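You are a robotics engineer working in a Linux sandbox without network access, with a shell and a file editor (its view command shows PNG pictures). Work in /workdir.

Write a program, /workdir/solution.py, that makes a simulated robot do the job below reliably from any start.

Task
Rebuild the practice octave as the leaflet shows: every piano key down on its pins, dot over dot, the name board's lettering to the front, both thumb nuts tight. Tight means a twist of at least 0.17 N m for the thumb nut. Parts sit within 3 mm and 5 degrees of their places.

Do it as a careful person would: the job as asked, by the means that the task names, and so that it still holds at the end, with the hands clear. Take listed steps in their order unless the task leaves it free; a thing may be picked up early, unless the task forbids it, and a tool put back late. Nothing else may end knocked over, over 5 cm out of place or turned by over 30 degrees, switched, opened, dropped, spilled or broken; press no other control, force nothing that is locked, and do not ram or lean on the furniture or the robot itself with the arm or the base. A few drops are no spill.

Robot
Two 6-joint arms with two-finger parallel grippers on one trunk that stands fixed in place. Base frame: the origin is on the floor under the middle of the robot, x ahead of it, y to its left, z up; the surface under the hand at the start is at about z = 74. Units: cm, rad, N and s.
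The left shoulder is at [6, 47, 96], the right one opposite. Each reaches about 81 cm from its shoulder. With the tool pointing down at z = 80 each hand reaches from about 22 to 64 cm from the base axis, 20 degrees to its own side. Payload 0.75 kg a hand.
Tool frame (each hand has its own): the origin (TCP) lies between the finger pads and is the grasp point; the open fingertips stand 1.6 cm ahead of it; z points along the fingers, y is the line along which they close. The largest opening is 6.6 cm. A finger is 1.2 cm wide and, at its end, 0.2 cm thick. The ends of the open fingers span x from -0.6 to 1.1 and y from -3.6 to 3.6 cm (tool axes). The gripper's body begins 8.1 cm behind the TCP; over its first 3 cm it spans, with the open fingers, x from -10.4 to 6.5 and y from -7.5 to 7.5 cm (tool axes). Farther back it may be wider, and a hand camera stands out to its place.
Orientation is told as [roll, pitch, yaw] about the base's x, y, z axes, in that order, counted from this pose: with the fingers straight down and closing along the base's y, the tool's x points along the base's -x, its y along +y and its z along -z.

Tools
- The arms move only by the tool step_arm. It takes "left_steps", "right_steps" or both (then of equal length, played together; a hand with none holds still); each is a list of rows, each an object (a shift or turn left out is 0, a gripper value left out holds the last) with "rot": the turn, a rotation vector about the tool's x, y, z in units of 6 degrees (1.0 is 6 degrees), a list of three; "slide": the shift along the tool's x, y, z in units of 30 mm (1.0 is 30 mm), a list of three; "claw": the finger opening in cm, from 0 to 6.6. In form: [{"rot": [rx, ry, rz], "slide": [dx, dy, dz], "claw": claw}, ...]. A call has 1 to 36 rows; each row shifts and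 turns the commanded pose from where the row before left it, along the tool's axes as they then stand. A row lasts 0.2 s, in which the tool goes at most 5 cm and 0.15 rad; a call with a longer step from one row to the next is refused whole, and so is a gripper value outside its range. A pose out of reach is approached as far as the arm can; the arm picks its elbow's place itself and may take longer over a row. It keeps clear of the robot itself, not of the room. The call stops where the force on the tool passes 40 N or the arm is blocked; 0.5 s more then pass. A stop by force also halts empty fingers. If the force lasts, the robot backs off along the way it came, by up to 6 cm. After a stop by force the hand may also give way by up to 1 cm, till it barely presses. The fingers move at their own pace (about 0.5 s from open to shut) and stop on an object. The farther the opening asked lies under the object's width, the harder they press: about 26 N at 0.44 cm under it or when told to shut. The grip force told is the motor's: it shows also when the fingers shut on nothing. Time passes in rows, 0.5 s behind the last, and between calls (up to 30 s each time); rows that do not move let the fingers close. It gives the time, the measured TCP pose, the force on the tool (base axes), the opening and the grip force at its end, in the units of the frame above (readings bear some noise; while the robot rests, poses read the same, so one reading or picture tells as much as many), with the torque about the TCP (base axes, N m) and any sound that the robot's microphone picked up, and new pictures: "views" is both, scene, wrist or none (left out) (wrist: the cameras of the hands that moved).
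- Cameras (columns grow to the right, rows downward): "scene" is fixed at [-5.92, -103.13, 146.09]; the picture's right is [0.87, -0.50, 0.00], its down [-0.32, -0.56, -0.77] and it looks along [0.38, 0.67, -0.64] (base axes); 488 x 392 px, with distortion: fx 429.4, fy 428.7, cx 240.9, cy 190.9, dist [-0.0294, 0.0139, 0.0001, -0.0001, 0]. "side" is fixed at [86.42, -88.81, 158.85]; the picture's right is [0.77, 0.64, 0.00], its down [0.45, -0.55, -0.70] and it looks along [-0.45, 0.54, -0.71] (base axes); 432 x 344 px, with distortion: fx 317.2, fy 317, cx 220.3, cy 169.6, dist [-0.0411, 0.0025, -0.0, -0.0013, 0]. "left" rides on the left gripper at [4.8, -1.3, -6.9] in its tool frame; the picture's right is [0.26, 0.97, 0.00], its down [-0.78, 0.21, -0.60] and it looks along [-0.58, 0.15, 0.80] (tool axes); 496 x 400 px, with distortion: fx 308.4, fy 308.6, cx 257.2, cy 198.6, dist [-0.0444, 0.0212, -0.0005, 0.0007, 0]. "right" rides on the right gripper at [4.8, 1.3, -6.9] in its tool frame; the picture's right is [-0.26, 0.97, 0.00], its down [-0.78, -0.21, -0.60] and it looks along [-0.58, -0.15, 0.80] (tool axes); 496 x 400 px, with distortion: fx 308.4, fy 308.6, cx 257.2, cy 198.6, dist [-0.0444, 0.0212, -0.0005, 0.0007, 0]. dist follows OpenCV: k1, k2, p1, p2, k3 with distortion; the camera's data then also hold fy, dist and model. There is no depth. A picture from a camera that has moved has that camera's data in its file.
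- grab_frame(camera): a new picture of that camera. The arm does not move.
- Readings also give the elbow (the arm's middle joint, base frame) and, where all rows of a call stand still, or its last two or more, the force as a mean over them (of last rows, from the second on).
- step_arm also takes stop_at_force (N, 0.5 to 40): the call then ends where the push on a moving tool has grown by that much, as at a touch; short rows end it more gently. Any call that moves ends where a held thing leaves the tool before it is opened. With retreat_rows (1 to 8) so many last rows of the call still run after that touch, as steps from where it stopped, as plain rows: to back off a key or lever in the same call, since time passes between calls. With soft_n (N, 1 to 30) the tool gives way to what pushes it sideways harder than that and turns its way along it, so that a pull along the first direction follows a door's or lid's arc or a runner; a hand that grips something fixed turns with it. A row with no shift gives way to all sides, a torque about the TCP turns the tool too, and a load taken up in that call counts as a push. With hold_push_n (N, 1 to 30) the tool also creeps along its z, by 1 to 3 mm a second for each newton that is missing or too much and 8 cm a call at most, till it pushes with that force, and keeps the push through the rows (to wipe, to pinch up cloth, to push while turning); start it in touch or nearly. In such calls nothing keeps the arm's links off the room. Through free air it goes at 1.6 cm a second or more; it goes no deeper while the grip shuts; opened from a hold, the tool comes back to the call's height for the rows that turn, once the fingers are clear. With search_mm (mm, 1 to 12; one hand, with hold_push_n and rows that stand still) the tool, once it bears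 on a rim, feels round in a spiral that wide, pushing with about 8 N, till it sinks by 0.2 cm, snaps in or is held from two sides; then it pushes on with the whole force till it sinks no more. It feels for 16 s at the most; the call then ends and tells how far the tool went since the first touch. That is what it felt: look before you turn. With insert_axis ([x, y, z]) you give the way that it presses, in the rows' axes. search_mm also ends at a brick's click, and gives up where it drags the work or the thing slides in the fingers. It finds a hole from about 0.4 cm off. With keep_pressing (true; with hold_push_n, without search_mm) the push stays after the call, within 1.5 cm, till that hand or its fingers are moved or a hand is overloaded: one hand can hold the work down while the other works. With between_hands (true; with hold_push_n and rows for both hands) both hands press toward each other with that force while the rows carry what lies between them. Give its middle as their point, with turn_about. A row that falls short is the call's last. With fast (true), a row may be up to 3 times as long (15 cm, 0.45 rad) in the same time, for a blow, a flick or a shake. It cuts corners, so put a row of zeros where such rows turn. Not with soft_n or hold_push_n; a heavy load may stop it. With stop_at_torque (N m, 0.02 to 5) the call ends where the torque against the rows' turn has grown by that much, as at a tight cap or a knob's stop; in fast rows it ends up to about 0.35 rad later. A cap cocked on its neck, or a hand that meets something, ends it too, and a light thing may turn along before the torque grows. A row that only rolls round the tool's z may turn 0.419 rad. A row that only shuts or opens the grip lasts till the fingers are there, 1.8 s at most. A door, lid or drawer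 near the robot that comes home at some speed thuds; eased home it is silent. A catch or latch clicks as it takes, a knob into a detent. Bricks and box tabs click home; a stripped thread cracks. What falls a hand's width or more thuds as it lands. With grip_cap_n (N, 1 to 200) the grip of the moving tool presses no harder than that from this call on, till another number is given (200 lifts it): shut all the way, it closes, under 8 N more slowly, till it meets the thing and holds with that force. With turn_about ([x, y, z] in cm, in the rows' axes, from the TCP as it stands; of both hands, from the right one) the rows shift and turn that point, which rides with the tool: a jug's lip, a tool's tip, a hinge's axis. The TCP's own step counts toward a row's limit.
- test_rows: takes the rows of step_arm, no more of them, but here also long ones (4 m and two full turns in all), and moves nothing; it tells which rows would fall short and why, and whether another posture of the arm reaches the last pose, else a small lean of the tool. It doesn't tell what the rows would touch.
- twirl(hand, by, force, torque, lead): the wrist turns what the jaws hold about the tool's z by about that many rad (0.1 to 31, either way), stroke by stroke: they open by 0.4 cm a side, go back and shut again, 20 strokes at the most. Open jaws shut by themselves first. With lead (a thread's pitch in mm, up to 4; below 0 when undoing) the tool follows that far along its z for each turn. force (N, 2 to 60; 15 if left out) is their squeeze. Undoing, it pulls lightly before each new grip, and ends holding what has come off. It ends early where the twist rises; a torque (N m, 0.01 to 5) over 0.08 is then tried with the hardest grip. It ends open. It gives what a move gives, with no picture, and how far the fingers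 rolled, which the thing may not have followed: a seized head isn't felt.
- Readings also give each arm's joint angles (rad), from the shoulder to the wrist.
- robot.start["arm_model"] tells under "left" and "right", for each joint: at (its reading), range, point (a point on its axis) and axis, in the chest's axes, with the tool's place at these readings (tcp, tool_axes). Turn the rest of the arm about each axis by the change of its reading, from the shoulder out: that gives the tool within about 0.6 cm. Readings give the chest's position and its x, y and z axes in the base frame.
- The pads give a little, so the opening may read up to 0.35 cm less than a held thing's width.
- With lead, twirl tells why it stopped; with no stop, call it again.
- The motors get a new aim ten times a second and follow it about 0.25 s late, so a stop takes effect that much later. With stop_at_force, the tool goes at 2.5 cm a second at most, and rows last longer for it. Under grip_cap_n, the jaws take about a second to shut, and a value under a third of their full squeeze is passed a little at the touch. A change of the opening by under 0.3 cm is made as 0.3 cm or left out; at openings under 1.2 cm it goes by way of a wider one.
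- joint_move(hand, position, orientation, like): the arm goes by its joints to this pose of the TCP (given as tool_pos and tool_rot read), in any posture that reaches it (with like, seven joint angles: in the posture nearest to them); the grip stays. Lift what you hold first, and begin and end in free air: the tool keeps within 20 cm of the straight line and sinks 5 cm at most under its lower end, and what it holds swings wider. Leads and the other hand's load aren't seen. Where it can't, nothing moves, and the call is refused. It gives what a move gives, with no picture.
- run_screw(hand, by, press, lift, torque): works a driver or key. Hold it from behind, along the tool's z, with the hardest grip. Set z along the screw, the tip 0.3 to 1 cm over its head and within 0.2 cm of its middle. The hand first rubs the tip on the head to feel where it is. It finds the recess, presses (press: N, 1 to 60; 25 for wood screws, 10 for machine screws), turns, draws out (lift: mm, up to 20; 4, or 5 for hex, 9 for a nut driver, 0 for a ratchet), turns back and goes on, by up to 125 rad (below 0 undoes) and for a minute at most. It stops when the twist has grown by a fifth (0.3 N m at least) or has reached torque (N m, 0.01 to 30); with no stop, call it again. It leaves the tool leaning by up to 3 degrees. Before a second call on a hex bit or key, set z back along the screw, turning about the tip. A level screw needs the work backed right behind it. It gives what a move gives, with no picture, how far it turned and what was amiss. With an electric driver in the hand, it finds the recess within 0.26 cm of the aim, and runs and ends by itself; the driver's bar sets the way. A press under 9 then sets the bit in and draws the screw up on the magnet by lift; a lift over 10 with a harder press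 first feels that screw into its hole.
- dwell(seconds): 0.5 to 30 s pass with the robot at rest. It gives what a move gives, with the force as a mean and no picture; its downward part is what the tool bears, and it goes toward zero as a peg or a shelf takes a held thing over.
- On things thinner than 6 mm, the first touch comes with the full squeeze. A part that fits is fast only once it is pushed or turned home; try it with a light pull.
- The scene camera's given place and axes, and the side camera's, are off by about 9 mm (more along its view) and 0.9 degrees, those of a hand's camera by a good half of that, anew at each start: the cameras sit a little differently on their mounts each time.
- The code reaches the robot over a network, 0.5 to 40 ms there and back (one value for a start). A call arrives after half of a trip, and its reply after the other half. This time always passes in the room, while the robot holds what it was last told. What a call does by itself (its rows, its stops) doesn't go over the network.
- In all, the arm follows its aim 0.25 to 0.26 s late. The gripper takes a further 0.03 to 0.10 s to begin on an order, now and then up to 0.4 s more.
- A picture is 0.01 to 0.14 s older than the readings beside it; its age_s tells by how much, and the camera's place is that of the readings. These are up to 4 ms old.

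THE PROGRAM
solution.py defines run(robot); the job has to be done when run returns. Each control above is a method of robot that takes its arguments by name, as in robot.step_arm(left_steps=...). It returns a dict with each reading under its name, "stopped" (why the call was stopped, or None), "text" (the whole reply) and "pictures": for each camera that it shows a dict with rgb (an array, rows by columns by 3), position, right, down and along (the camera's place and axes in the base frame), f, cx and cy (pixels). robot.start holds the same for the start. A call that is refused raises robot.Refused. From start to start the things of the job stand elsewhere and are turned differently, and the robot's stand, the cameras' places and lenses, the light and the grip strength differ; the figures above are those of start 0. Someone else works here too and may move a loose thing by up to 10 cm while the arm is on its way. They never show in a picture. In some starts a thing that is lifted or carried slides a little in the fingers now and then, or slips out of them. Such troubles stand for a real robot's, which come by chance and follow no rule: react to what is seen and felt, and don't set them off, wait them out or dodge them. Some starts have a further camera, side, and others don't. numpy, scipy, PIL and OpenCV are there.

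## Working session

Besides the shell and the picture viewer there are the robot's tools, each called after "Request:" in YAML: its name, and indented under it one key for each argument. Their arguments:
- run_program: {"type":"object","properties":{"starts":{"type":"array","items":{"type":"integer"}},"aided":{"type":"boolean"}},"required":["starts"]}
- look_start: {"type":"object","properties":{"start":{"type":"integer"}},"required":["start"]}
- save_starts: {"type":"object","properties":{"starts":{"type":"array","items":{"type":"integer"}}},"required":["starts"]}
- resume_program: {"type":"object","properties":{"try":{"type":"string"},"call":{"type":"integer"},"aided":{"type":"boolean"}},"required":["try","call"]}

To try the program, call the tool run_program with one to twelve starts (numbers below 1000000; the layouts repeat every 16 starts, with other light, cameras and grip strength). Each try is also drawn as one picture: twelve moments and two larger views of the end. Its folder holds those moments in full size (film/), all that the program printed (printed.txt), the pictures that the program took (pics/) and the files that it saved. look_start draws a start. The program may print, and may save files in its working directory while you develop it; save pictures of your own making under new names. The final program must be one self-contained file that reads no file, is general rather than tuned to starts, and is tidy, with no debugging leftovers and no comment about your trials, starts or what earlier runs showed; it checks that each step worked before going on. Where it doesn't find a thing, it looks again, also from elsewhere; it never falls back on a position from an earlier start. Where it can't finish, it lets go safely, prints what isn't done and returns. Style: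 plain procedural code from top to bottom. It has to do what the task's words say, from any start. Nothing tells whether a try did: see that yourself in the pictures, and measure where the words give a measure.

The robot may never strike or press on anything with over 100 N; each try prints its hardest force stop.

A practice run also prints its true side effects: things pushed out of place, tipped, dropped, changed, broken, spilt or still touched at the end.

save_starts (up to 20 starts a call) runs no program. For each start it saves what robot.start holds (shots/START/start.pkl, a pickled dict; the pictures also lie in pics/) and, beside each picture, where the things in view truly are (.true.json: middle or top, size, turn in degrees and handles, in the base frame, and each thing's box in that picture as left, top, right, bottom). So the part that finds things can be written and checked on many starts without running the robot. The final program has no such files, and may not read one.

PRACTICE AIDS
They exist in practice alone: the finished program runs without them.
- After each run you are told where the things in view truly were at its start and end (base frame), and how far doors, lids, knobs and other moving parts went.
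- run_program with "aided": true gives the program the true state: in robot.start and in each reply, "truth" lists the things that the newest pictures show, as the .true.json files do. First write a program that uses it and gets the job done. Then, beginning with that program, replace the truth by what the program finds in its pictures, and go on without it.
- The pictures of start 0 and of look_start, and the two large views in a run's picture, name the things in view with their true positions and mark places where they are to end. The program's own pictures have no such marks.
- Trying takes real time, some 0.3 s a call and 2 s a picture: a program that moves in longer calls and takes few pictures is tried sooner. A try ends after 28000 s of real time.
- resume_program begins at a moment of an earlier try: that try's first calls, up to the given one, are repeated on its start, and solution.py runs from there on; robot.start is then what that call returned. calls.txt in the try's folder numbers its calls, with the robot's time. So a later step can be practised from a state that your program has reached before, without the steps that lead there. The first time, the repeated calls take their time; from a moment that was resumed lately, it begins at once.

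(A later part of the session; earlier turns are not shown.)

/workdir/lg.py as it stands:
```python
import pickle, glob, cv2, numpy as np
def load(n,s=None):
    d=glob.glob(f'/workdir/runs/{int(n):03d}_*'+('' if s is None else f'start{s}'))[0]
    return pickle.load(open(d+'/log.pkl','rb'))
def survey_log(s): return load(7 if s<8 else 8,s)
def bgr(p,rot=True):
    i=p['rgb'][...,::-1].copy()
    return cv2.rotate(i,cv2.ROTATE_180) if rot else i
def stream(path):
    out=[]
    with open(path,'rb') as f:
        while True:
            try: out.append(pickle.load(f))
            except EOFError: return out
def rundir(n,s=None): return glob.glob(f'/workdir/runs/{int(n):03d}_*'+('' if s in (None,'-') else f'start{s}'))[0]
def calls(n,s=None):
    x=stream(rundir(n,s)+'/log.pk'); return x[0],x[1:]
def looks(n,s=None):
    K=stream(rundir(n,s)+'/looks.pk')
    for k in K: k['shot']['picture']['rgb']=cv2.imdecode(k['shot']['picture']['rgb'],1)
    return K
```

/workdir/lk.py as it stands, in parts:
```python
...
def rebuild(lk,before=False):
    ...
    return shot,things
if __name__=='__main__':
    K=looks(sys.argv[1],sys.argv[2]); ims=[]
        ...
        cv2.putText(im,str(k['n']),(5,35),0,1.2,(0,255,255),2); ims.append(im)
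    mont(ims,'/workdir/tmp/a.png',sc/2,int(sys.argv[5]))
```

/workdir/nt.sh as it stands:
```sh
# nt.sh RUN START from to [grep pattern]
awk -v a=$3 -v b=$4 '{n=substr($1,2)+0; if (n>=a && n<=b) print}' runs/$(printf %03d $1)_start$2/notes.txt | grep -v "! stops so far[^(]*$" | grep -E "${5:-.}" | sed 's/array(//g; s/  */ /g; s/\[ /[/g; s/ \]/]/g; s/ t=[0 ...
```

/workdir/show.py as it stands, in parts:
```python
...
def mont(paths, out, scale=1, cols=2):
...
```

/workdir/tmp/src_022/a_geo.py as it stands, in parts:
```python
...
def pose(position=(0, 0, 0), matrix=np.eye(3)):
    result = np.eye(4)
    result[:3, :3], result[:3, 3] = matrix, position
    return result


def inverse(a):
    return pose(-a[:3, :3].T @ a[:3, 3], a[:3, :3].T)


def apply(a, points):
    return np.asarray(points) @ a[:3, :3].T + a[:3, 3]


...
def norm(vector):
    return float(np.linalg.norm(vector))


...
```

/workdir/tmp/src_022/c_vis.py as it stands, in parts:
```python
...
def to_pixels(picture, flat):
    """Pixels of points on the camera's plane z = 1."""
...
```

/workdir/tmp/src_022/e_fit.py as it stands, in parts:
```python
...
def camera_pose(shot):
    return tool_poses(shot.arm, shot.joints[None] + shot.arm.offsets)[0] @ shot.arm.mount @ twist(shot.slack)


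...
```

```bash
cd /workdir && cat > tmp/t11.py <<'EOF'
from lk import *
import lg
def crops(run,start,ns,half=55,size=440):
    KS={k['n']:k for k in lg.looks(run,start) if k['n'] in ns}; ims=[]
    for n in ns:
        shot,things=rebuild(KS[n]); cam=camera_pose(shot)
        nuts=[t for t in things if t.kind=='nut' and t.pose is not None]
        nut=min(nuts,key=lambda t:norm(t.pose[:3,3]-cam[:3,3]))
        p=apply(inverse(cam)@nut.pose,(0,0,.7)); c,r=map(int,to_pixels(shot.picture,p[:2]/p[2]))
        im=cv2.copyMakeBorder(bgr(shot.picture,False),300,300,300,300,0)[r+300-half:r+300+half,c+300-half:c+300+half]
        im=cv2.resize(cv2.rotate(im,cv2.ROTATE_180),(size,size),interpolation=cv2.INTER_CUBIC); cv2.putText(im,str(n),(5,25),0,.8,(0,255,255),2); ims.append(im)
    return ims
if __name__=='__main__':
    mont(crops(22,74,[745,747,763,765,788,790,805,813]),'/workdir/tmp/a.png',1,4)
EOF
cp tmp/t11.py nutcrop.py; python nutcrop.py
```

```text
(no output)
```

View /workdir/tmp/a.png

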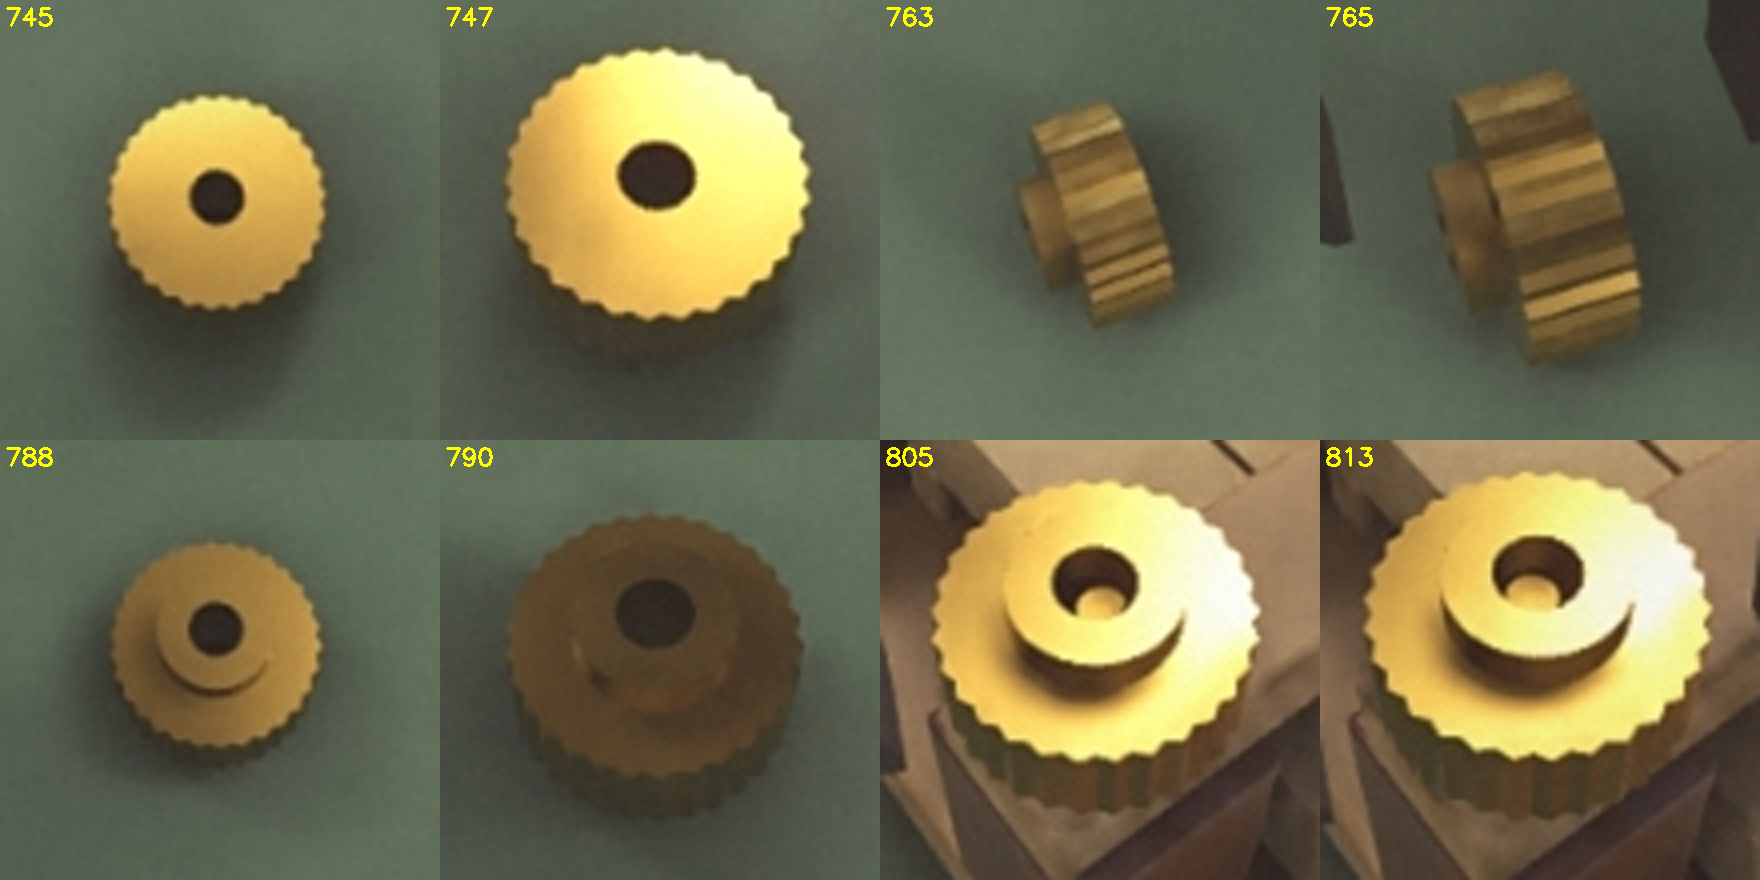

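```bash
cd /workdir && W=165 ./nt.sh 22 77 896 931 | tail -n 26; python lk.py 22 77 "[912,921,924,927,930,935]" 0.9 3
```

```text
[898] set down [0.042 0.009 0.167 0.003 -0.001 -0.001] -0.6
[900] checkpoint
[900] == thumb nut left 0.78 0 0 False
[904] sight thumb nut left 0.52 0.47 93.0 [-0.001 0.092 0. 0. 0. 0.] [0.007 -0.1 0.119 0.001 0. -0.]
[907] sight thumb nut left 0.55 0.5 116.0 [0.029 -0.04 0. 0. 0. 0.002] [-0.003 -0.113 0.163 0.001 0. 0.]
[909] gripped 2.24 [-0.048 -0.044 0.009 0.001 0. 0.002]
[911] inspect 0.51 0.46 109.0 0.0 0.0 [0.049 -0.027 0.02 0. -0. 0.] [0. 0. 0. 0. 0. 0.]
[914] inspect 0.47 0.41 108.0 0.56 442.0 [0.06 0.002 -0.195 -0. 0. 0.] [-0.163 0.162 0.027 0.003 -0.002 0.002]
[917] inspect 0.48 0.44 108.0 0.54 388.0 [0.007 -0.002 0.008 -0. -0. -0.] [-0.248 0.206 0.024 -0.003 -0.006 0.003]
[920] hover [0.06 0.043 1.507 0. -0.002 -0.003] -3.4
[921] down [-0.004 0.001 0.606 -0.001 -0. 0.003] [-1.6, 0.9, -0.4]
[922] inspect 0.55 0.52 108.0 0.55 353.0 [-0.016 -0.009 0.032 0. -0. -0.] [-0.243 0.174 0.04 -0.004 -0.005 0.003]
[922] threaded [-0.015 -0.021 0.619 -0.002 -0.001 0.002] [4.4, -2.9, -1.0]
[923] turned 2.38 [2.9, -3.5, 1.9] [-0.03, 0.05, -0.02]
[926] nut [-0.002 -0.001 0.352 0. -0.001 0.] 0.1 0.08 126.0 0.38 [-0.174 -0.288 -0.238 -0.003 -0.006 0.009]
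[928] nut [-0.002 0.006 0.599 -0.002 0. 0.] 0.18 0.17 131.0 0.47 [-0.067 0.159 0.107 -0.005 -0.006 0.006]
[930] nut [-0.015 0.009 0.339 -0.003 -0.003 -0.] 0.2 0.18 132.0 0.39 [0.331 -0.069 -0.087 0.002 -0.001 0.011]
[930] SETBACK the thumb nut is not on its stud
[930] checkpoint
```

View /workdir/tmp/a.png

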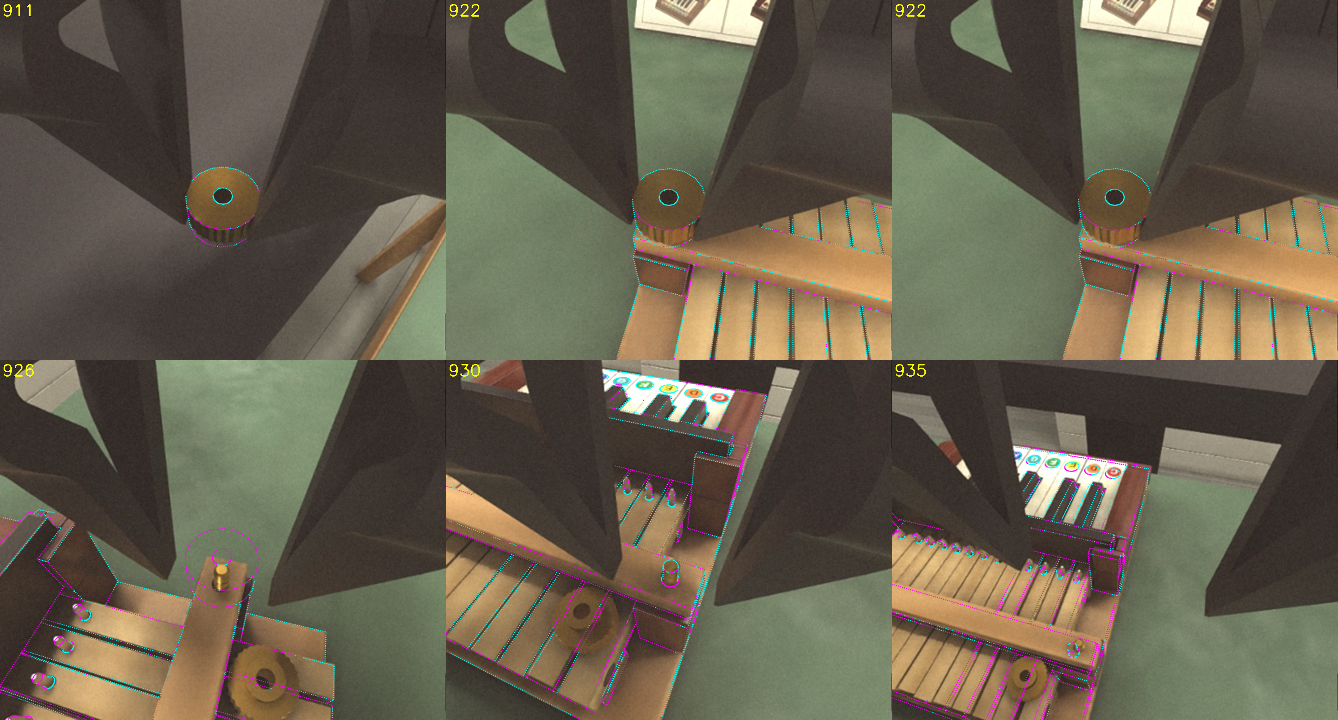

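```bash
cd /workdir && wc -l src/*.py && ls
```

```text
   131 src/a_geo.py
    19 src/b_fing.py
   179 src/b_parts.py
   146 src/c_vis.py
   191 src/d_arm.py
   139 src/e_fit.py
   151 src/f_find.py
   307 src/g_survey.py
   179 src/h_room.py
   169 src/i_start.py
   460 src/j_hold.py
   332 src/k_fit.py
  2403 total
__pycache__
build.sh
bundle.py
calls.py
chk.py
dev.py
ed.py
ex_cal.py
ex_lib.py
ex_nut.py
final.py
fit_finger.py
fit_frame.py
fit_frame2.py
fit_frame3.py
fit_kin.py
fit_kin2.py
fit_parts.py
fit_parts2.py
fit_sag.py
fit_sag2.py
fit_sag3.py
fit_sag4.py
fit_sag5.py
fit_sag6.py
lg.py
lk.py
main.py
main_drop.py
main_name.py
mk.sh
mock.py
models_dev.py
nt.sh
nutcrop.py
ortho.py
pics
rec.py
runs
shim.py
shots
show.py
solution.py
src
st.py
start0
sysid.py
sysid2.py
t_col.py
t_col2.py
t_dbg.py
t_ff.py
t_find.py
t_fric.py
t_letter.py
t_loc.py
t_mount.py
t_nut.py
t_parts.py
t_plan.py
t_search.py
t_view.py
t_z.py
t_zoom.py
tmp
tp.sh
tr.py
```

```bash
cd /workdir && cat src/a_geo.py src/b_fing.py src/b_parts.py
```

```text
import functools
import itertools

import cv2
import numpy as np
from scipy.spatial import ConvexHull
from scipy.spatial.transform import Rotation


class Record:
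    def __init__(self, **fields):
        self.__dict__.update(fields)


class Setback(Exception):
    """A step did not work out."""


# ---------------------------------------------------------------- poses (4 x 4, cm)

X, Y, Z = np.eye(3)
DOWN = np.diag([-1.0, 1.0, -1.0])


def turn(vector):
    return cv2.Rodrigues(np.array(vector, float))[0]


def turn_vector(matrix):
    return Rotation.from_matrix(matrix).as_rotvec()


def pose(position=(0, 0, 0), matrix=np.eye(3)):
    result = np.eye(4)
    result[:3, :3], result[:3, 3] = matrix, position
    return result


def inverse(a):
    return pose(-a[:3, :3].T @ a[:3, 3], a[:3, :3].T)


def apply(a, points):
    return np.asarray(points) @ a[:3, :3].T + a[:3, 3]


def twist(six):
    return pose(six[:3], turn(six[3:]))


def flat_pose(x, y, z, yaw):
    return pose((x, y, z), turn(Z * yaw))


def yaw_of(a):
    return np.arctan2(a[1, 0], a[0, 0])


def untwist(a):
    return np.r_[a[:3, 3], turn_vector(a[:3, :3])]


def shifted(a, shift):
    return a + pose(shift) - np.eye(4)


def gap(a, b):
    """Shift and turn from pose a to pose b, in the axes that both are given in."""
    return np.r_[b[:3, 3] - a[:3, 3], turn_vector(b[:3, :3] @ a[:3, :3].T)]


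def nudged(a, six):
    return pose(a[:3, 3] + six[:3], turn(six[3:]) @ a[:3, :3])


def norm(vector):
    return float(np.linalg.norm(vector))


# ---------------------------------------------------------------- shapes made of convex solids

PAINTS = {  # of faces that look up
    "table": (86, 118, 95), "board": (182, 170, 113), "wood": (195, 198, 135), "white": (220, 263, 245),
    "black": (62, 70, 65), "mahogany": (101, 80, 67), "felt": (74, 107, 83), "steel": (195, 185, 135),
    "brass": (143, 136, 74), "hole": (62, 60, 42), "finger": (58, 62, 60), "shelf": (72, 82, 82),
    "crimson": (120, 48, 60),
    "red": (202, 88, 79), "orange": (222, 159, 79), "yellow": (221, 252, 88), "green": (80, 179, 93),
    "teal": (72, 190, 187), "blue": (74, 121, 224), "purple": (121, 91, 181), "pink": (222, 175, 210),
}
PAINT = {name: number for number, name in enumerate(PAINTS)}
LOG_PAINTS = np.log(np.array(list(PAINTS.values())) + 15.0)


def solid(points, paint, traced=True):
    """A convex solid; only the edges of traced solids are sought in pictures."""
    return Record(points=np.array(points, float), paint=PAINT[paint], traced=traced)


def box(xs, ys, zs, paint, traced=True):
    return solid(list(itertools.product(xs, ys, zs)), paint, traced)


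def rod(x, y, radius, zs, paint, sides=12, traced=True):
    angles = (np.arange(sides) + 0.5) * 2 * np.pi / sides
    radius = radius * (1 + 3.3 / sides ** 2)
    return solid([(x + radius * np.cos(a), y + radius * np.sin(a), z) for z in zs for a in angles], paint, traced)


def padded(rows, length):
    return rows[np.minimum(np.arange(length), len(rows) - 1)]


def shape(solids):
    """Packs solids into arrays of corners, face planes and edges."""
    all_planes, edges, faces = [], [], []
    for number, item in enumerate(solids):
        planes = ConvexHull(item.points).equations
        planes = planes[np.unique(planes.round(4) + 0.0, axis=0, return_index=True)[1]]
        on_face = np.abs(item.points @ planes[:, :3].T + planes[:, 3]) < 1e-4
        all_planes.append(padded(planes, 18))
        for i, j in itertools.combinations(range(len(planes)), 2) if item.traced else ():
            shared = np.flatnonzero(on_face[:, i] & on_face[:, j])
            if len(shared) == 2:
                edges.append((number, *shared))
                faces.append((planes[i], planes[j]))
    corners = np.array([padded(item.points, 32) for item in solids])
    edges, faces = np.array(edges, int).reshape(-1, 3), np.array(faces).reshape(-1, 2, 4)
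    return Record(corners=corners, planes=np.array(all_planes), paint=np.array([item.paint for item in solids]),
                  edges=edges, ends=corners[edges[:, :1], edges[:, 1:]], faces=faces,
                  sharp=(faces[:, 0, :3] * faces[:, 1, :3]).sum(1) < 0.68,
                  low=corners.min((0, 1)), high=corners.max((0, 1)))


def finger_solids(opening, margin=0.0):
    """The two tapered fingers in the tool's frame, grown by a margin."""
    solids = []
    for side in (1, -1):
        tip = itertools.product((-0.204 - margin, 0.803 + margin), (-0.006 - margin, 0.162 + margin), (1.627 + margin,))
        root = itertools.product((-2.452 - margin, 2.027 + margin), (0.622 - margin, 2.949 + margin), (-4.6,))
        solids.append(solid([(x, side * (opening / 2 + y), z) for x, y, z in (*tip, *root)], "finger"))
    return solids


@functools.lru_cache
def finger_mask(opening):
    """What the fingers and their rounded roots hide from the hand's camera."""
    profile = ((2.1, -4.3), (2.9, -4.7), (3.25, -5.4), (3.1, -6.4), (-2.6, -4.3), (-3.2, -6.4))
    roots = [solid([(x, side * (opening / 2 + y), z) for x, z in profile for y in (0.55, 3.1)], "finger")
             for side in (1, -1)]
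    return shape(finger_solids(opening, 0.05) + roots)


# ---------------------------------------------------------------- the octave: x to the back, y to the left, z up

TABLE = 74.0
SHELF, SHELF_UNDERSIDE, SHELF_EDGE = 83.3, 77.3, 18.3
SHADE = 0.13  # the lowest edge of a thing is lost in its own shadow
BOARD = 1.7
KEY_BED = BOARD + 1.15
BALANCE_X = 15.2
WHITE_KEYS = {"red": 0.49, "orange": 0.0, "yellow": -0.49, "green": 0.49, "teal": 0.165, "blue": -0.165,
              "purple": -0.49, "pink": 0.0}  # dot colour: how far the tail lies off the head's middle
WHITE_YS = (3.5 - np.arange(8)) * 2.35
BLACK_YS = (7.285, 4.465, 0.335, -2.35, -5.037)
SIDE_Y = 10.74
STUD_X, STUD_FOOT, STUD_TOP = 21.0, BOARD + 3.9, BOARD + 6.03


def frame_solids():
    solids = [box((-1.37, 26.5), (-11.89, 11.89), (SHADE, BOARD), "board"),
              box((14.75, 15.65), (-9.33, 9.33), (BOARD, KEY_BED), "board"),
              box((23.25, 25.55), (-9.42, 9.42), (BOARD, BOARD + 1.03), "board"),
              box((23.27, 25.53), (-9.4, 9.4), (BOARD + 1.03, BOARD + 1.05), "felt")]
    for (colour, tail), y in zip(WHITE_KEYS.items(), WHITE_YS):
        solids.append(rod(1.0, y, 0.8, (BOARD - 0.02, BOARD + 0.005), colour, 16))
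    fronts = [(3.0, y, 0.7, y + tail) for tail, y in zip(WHITE_KEYS.values(), WHITE_YS)]
    for x, y, felt, tail_y in fronts + [(6.8, y, 0.6, y) for y in BLACK_YS]:
        solids += [rod(x, y, felt, (BOARD, BOARD + 0.08), "felt", 16),
                   rod(x, y, 0.17, (BOARD + 0.08, BOARD + 1.45), "steel"),
                   rod(BALANCE_X, tail_y, 0.177, (KEY_BED, BOARD + 3.75), "steel")]
    for side in (1, -1):
        post = (side * 9.57, side * 11.91)
        solids += [rod(x, side * SIDE_Y, 0.3, (BOARD, BOARD + 0.91), "board") for x in (2.8, 9.8)]
        solids += [rod(-0.8, side * 8.0, 0.2, (BOARD, BOARD + 0.65), "steel"),
                   box((12.13, 14.27), post, (BOARD, BOARD + 3.2), "mahogany"),
                   box((12.13, 12.61), post, (BOARD + 3.2, BOARD + 5.78), "mahogany"),
                   box((13.79, 14.27), post, (BOARD + 3.2, BOARD + 5.78), "mahogany"),
                   box((12.61, 13.79), (side * 11.22, post[1]), (BOARD + 3.2, BOARD + 5.78), "mahogany"),
                   box((19.82, 22.17), post, (BOARD, STUD_FOOT), "mahogany"),
                   rod(STUD_X, side * SIDE_Y, 0.27, (STUD_FOOT, STUD_TOP), "brass")]
    return solids


def mark(x, y, radius, z, paint):
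    return rod(x, y, radius, (z - 0.02, z + 0.005), paint, 16 if radius > 0.5 else 12)


def white_key_solids(colour):
    y = WHITE_KEYS[colour]
    head = (-1.12, 1.12)
    tail = head if colour == "pink" else (y - 0.635, y + 0.635)
    return [box((-13, -8.48), head, (SHADE, 1.79), "wood"), box((-8.48, 13), tail, (SHADE, 1.79), "wood"),
            box((-13, -8.48), head, (1.79, 1.8), "white"), box((-8.48, -0.21), tail, (1.79, 1.8), "white"),
            mark(-11.17, 0, 0.79, 1.8, colour), mark(BALANCE_X - 13, y, 0.23, 1.79, "hole")]


def black_key_solids():
    sides = (-0.62, 0.62)
    cap = [(x, y, 1.8) for x in (-10.63, -2.85) for y in (-0.58, 0.58)]
    cap += [(x, y, 2.95) for x in (-10.09, -2.86) for y in (-0.505, 0.505)]
    return [box((-10.65, -2.85), sides, (SHADE, 0.83), "wood"), box((-2.85, 10.62), sides, (SHADE, 1.79), "wood"),
            box((-10.65, -2.85), sides, (0.83, 1.8), "black"), solid(cap, "black"), mark(-0.15, 0, 0.23, 1.79, "hole")]


def cheek_solids():
    profile = ((-5.95, SHADE), (5.95, SHADE), (5.95, 4.4), (-2.97, 4.4), (-5.95, 2.98))
    return [solid([(x, y, z) for x, z in profile for y in (-1.185, 1.185)], "mahogany")]


def bar_solids(length, width, height, paint):
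    return [box((-length / 2, length / 2), (-width / 2, width / 2), (SHADE, height), paint)]


def name_board_solids():
    return bar_solids(22.25, 1.0, 3.4, "black") + [box((-11.1, 11.1), (-0.47, 0.47), (SHADE - 0.01, SHADE), "crimson", False)]


def rail_solids():
    return bar_solids(23.8, 1.75, 1.2, "board") + [mark(x, 0, 0.34, 1.2, "hole") for x in (SIDE_Y, -SIDE_Y)]


def nut_solids():
    return [rod(0, 0, 1.235, (SHADE, 1.45), "brass", 16), mark(0, 0, 0.32, 1.45, "hole")]


def handling(width, depth, grips, spare_grips, heights):
    """How a kind of part is handled.

    It is held so deep, for its fitting at one of the grips along it. Over its place it clears the frame at the
    first height, clears its pins at the second and is let go at the third, or higher by no more than the fourth.
    """
    return dict(zip(("clear", "entry", "drop", "leeway"), heights), width=width, depth=depth, grips=grips, spare_grips=spare_grips)


KEYS, BARS = ("white", "wide", "black"), ("strip", "name", "rail")
KINDS = {
    "white": handling(1.27, 1.05, (4.5,), (2.5, 0.5, 6.5, -2.0, -5.0, 9.0, -10.0), (5.2, 3.3, 1.25, 0.45)),
    "wide": handling(2.22, 1.05, (4.5,), (2.5, 0.5, 6.5, -2.0, -5.0, 9.0, -10.0), (5.2, 3.3, 1.25, 0.45)),
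    "black": handling(1.24, 1.05, (2.1,), (0.5, 4.0, -4.5, 7.0, -7.5), (4.2, 3.3, 1.25, 0.45)),
    "cheek": handling(2.37, 1.05, (0.0, 2.0), (-1.5, 3.5, 4.8), (6.3, 1.5, 0.1, 0.45)),
    "strip": handling(1.1, 0.75, (0.0,), (-4.0, 4.0, -7.0, 7.0), (3.8, 1.9, 0.35, 0.6)),
    "name": handling(1.0, 1.4, (0.0,), (-4.0, 4.0, -6.0, 6.0), (3.6, 2.95, 0.2, 0.45)),
    "rail": handling(1.75, 0.85, (0.0,), (-4.0, 4.0), (3.4, 2.6, 0.15, 0.45)),
    "nut": handling(2.47, 1.05, (0.0,), (), (2.2, 1.4, 0.55, 0.2)),
    "handle": handling(0.9, 0.8, (0.0,), (-2.5, 2.5, -5.0, 5.0), (0, 0, 0, 0)),
}


def make_part(name, kind, solids, place=None, tail=0.0):
    """A part has its origin in the middle of its underside; place is where it belongs on the frame, its base once fitted."""
    return Record(name=name, kind=kind, solids=solids, form=shape(solids), place=place, tail=tail, swing=0.0, pose=None,
                  last_seen=None, sought=False, unmoved=False, askew=False, holder=None, base=None, done=False, **KINDS.get(kind, {}))


def lose(part):
    part.pose, part.last_seen, part.sought, part.base, part.done = None, part.pose, False, None, False


@functools.lru_cache(4000)
def section(part, along):
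    """The middle, the width and the height of a part at a place along it."""
    corners = part.form.corners
    corners = corners[(corners[..., 0].min(1) < along) & (corners[..., 0].max(1) > along)]
    low, high = corners.min((0, 1)), corners.max((0, 1))
    return (along, (low[1] + high[1]) / 2, high[2] / 2), high[1] - low[1], high[2]


@functools.lru_cache
def part_points(part):
    """Points along the edges of a part."""
    sections = [section(part, along) for along in np.linspace(-0.99, 0.99, int(2 * part.form.high[0]) + 1) * part.form.high[0]]
    return np.array([np.add(middle, (0, y * width, z * height)) for middle, width, height in sections
                     for y in (-0.5, 0.5) for z in (-0.5, 0.5)])


def turned_over(part, vector):
    """A turn about the part's middle."""
    middle = pose((0, part.tail, section(part, 0.0)[2] / 2))
    return middle @ pose(matrix=turn(vector)) @ inverse(middle)


def tilted(part, side, pitch):
    """The pose of a part over the origin, turned about its length by so many quarters, with its lowest point at zero."""
    a = pose(matrix=turn(Y * pitch)) @ turned_over(part, -X * side * np.pi / 2)
    return shifted(a, -Z * apply(a, part_points(part))[:, 2].min())


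def resting(part, side):
    """The same, pitched as it comes to rest on a level top."""
    poses = (tilted(part, side, pitch) for pitch in np.arange(-6, 7) / 100)
    return min(poses, key=lambda a: apply(a, section(part, 0.0)[0])[2])


def sides_up(part, steepness=0.45):
    """The sides from which a hand can come at the part as it lies."""
    return [side for side in range(4) if part.pose[2, :3] @ turn(X * side * np.pi / 2) @ Z > steepness]


def make_platform():
    """The top of the robot's own stand, which serves as a shelf between the hands."""
    platform = make_part("platform", "fixed", [box((-20, SHELF_EDGE), (-59, 59), (SHELF_UNDERSIDE, SHELF), "shelf", False)])
    platform.pose = np.eye(4)
    return platform


def make_parts():
    """The parts in the leaflet's order."""
    across = np.pi / 2
    parts = [make_part(colour + " key", "wide" if colour == "pink" else "white", white_key_solids(colour),
                       flat_pose(13.0, y, KEY_BED, 0), WHITE_KEYS[colour]) for colour, y in zip(WHITE_KEYS, WHITE_YS)]
    for left, key in zip(parts, parts[1:]):
        key.swing = 0.01 * (left.tail - key.tail > -0.3)
    parts += [make_part("black key", "black", black_key_solids(), flat_pose(15.35, y, KEY_BED, 0)) for y in BLACK_YS]
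    parts += [make_part("cheek block", "cheek", cheek_solids(), flat_pose(6.0, y, BOARD, 0)) for y in (SIDE_Y, -SIDE_Y)]
    parts += [make_part("front strip", "strip", bar_solids(23.85, 1.1, 2.2, "mahogany"), flat_pose(-0.8, 0, BOARD, across)),
              make_part("name board", "name", name_board_solids(), flat_pose(13.2, 0, BOARD + 3.2, across)),
              make_part("rail", "rail", rail_solids(), flat_pose(STUD_X, 0, STUD_FOOT, across))]
    parts += [make_part("thumb nut", "nut", nut_solids(), flat_pose(STUD_X, y, STUD_FOOT + 1.2, 0)) for y in (SIDE_Y, -SIDE_Y)]
    return parts
```

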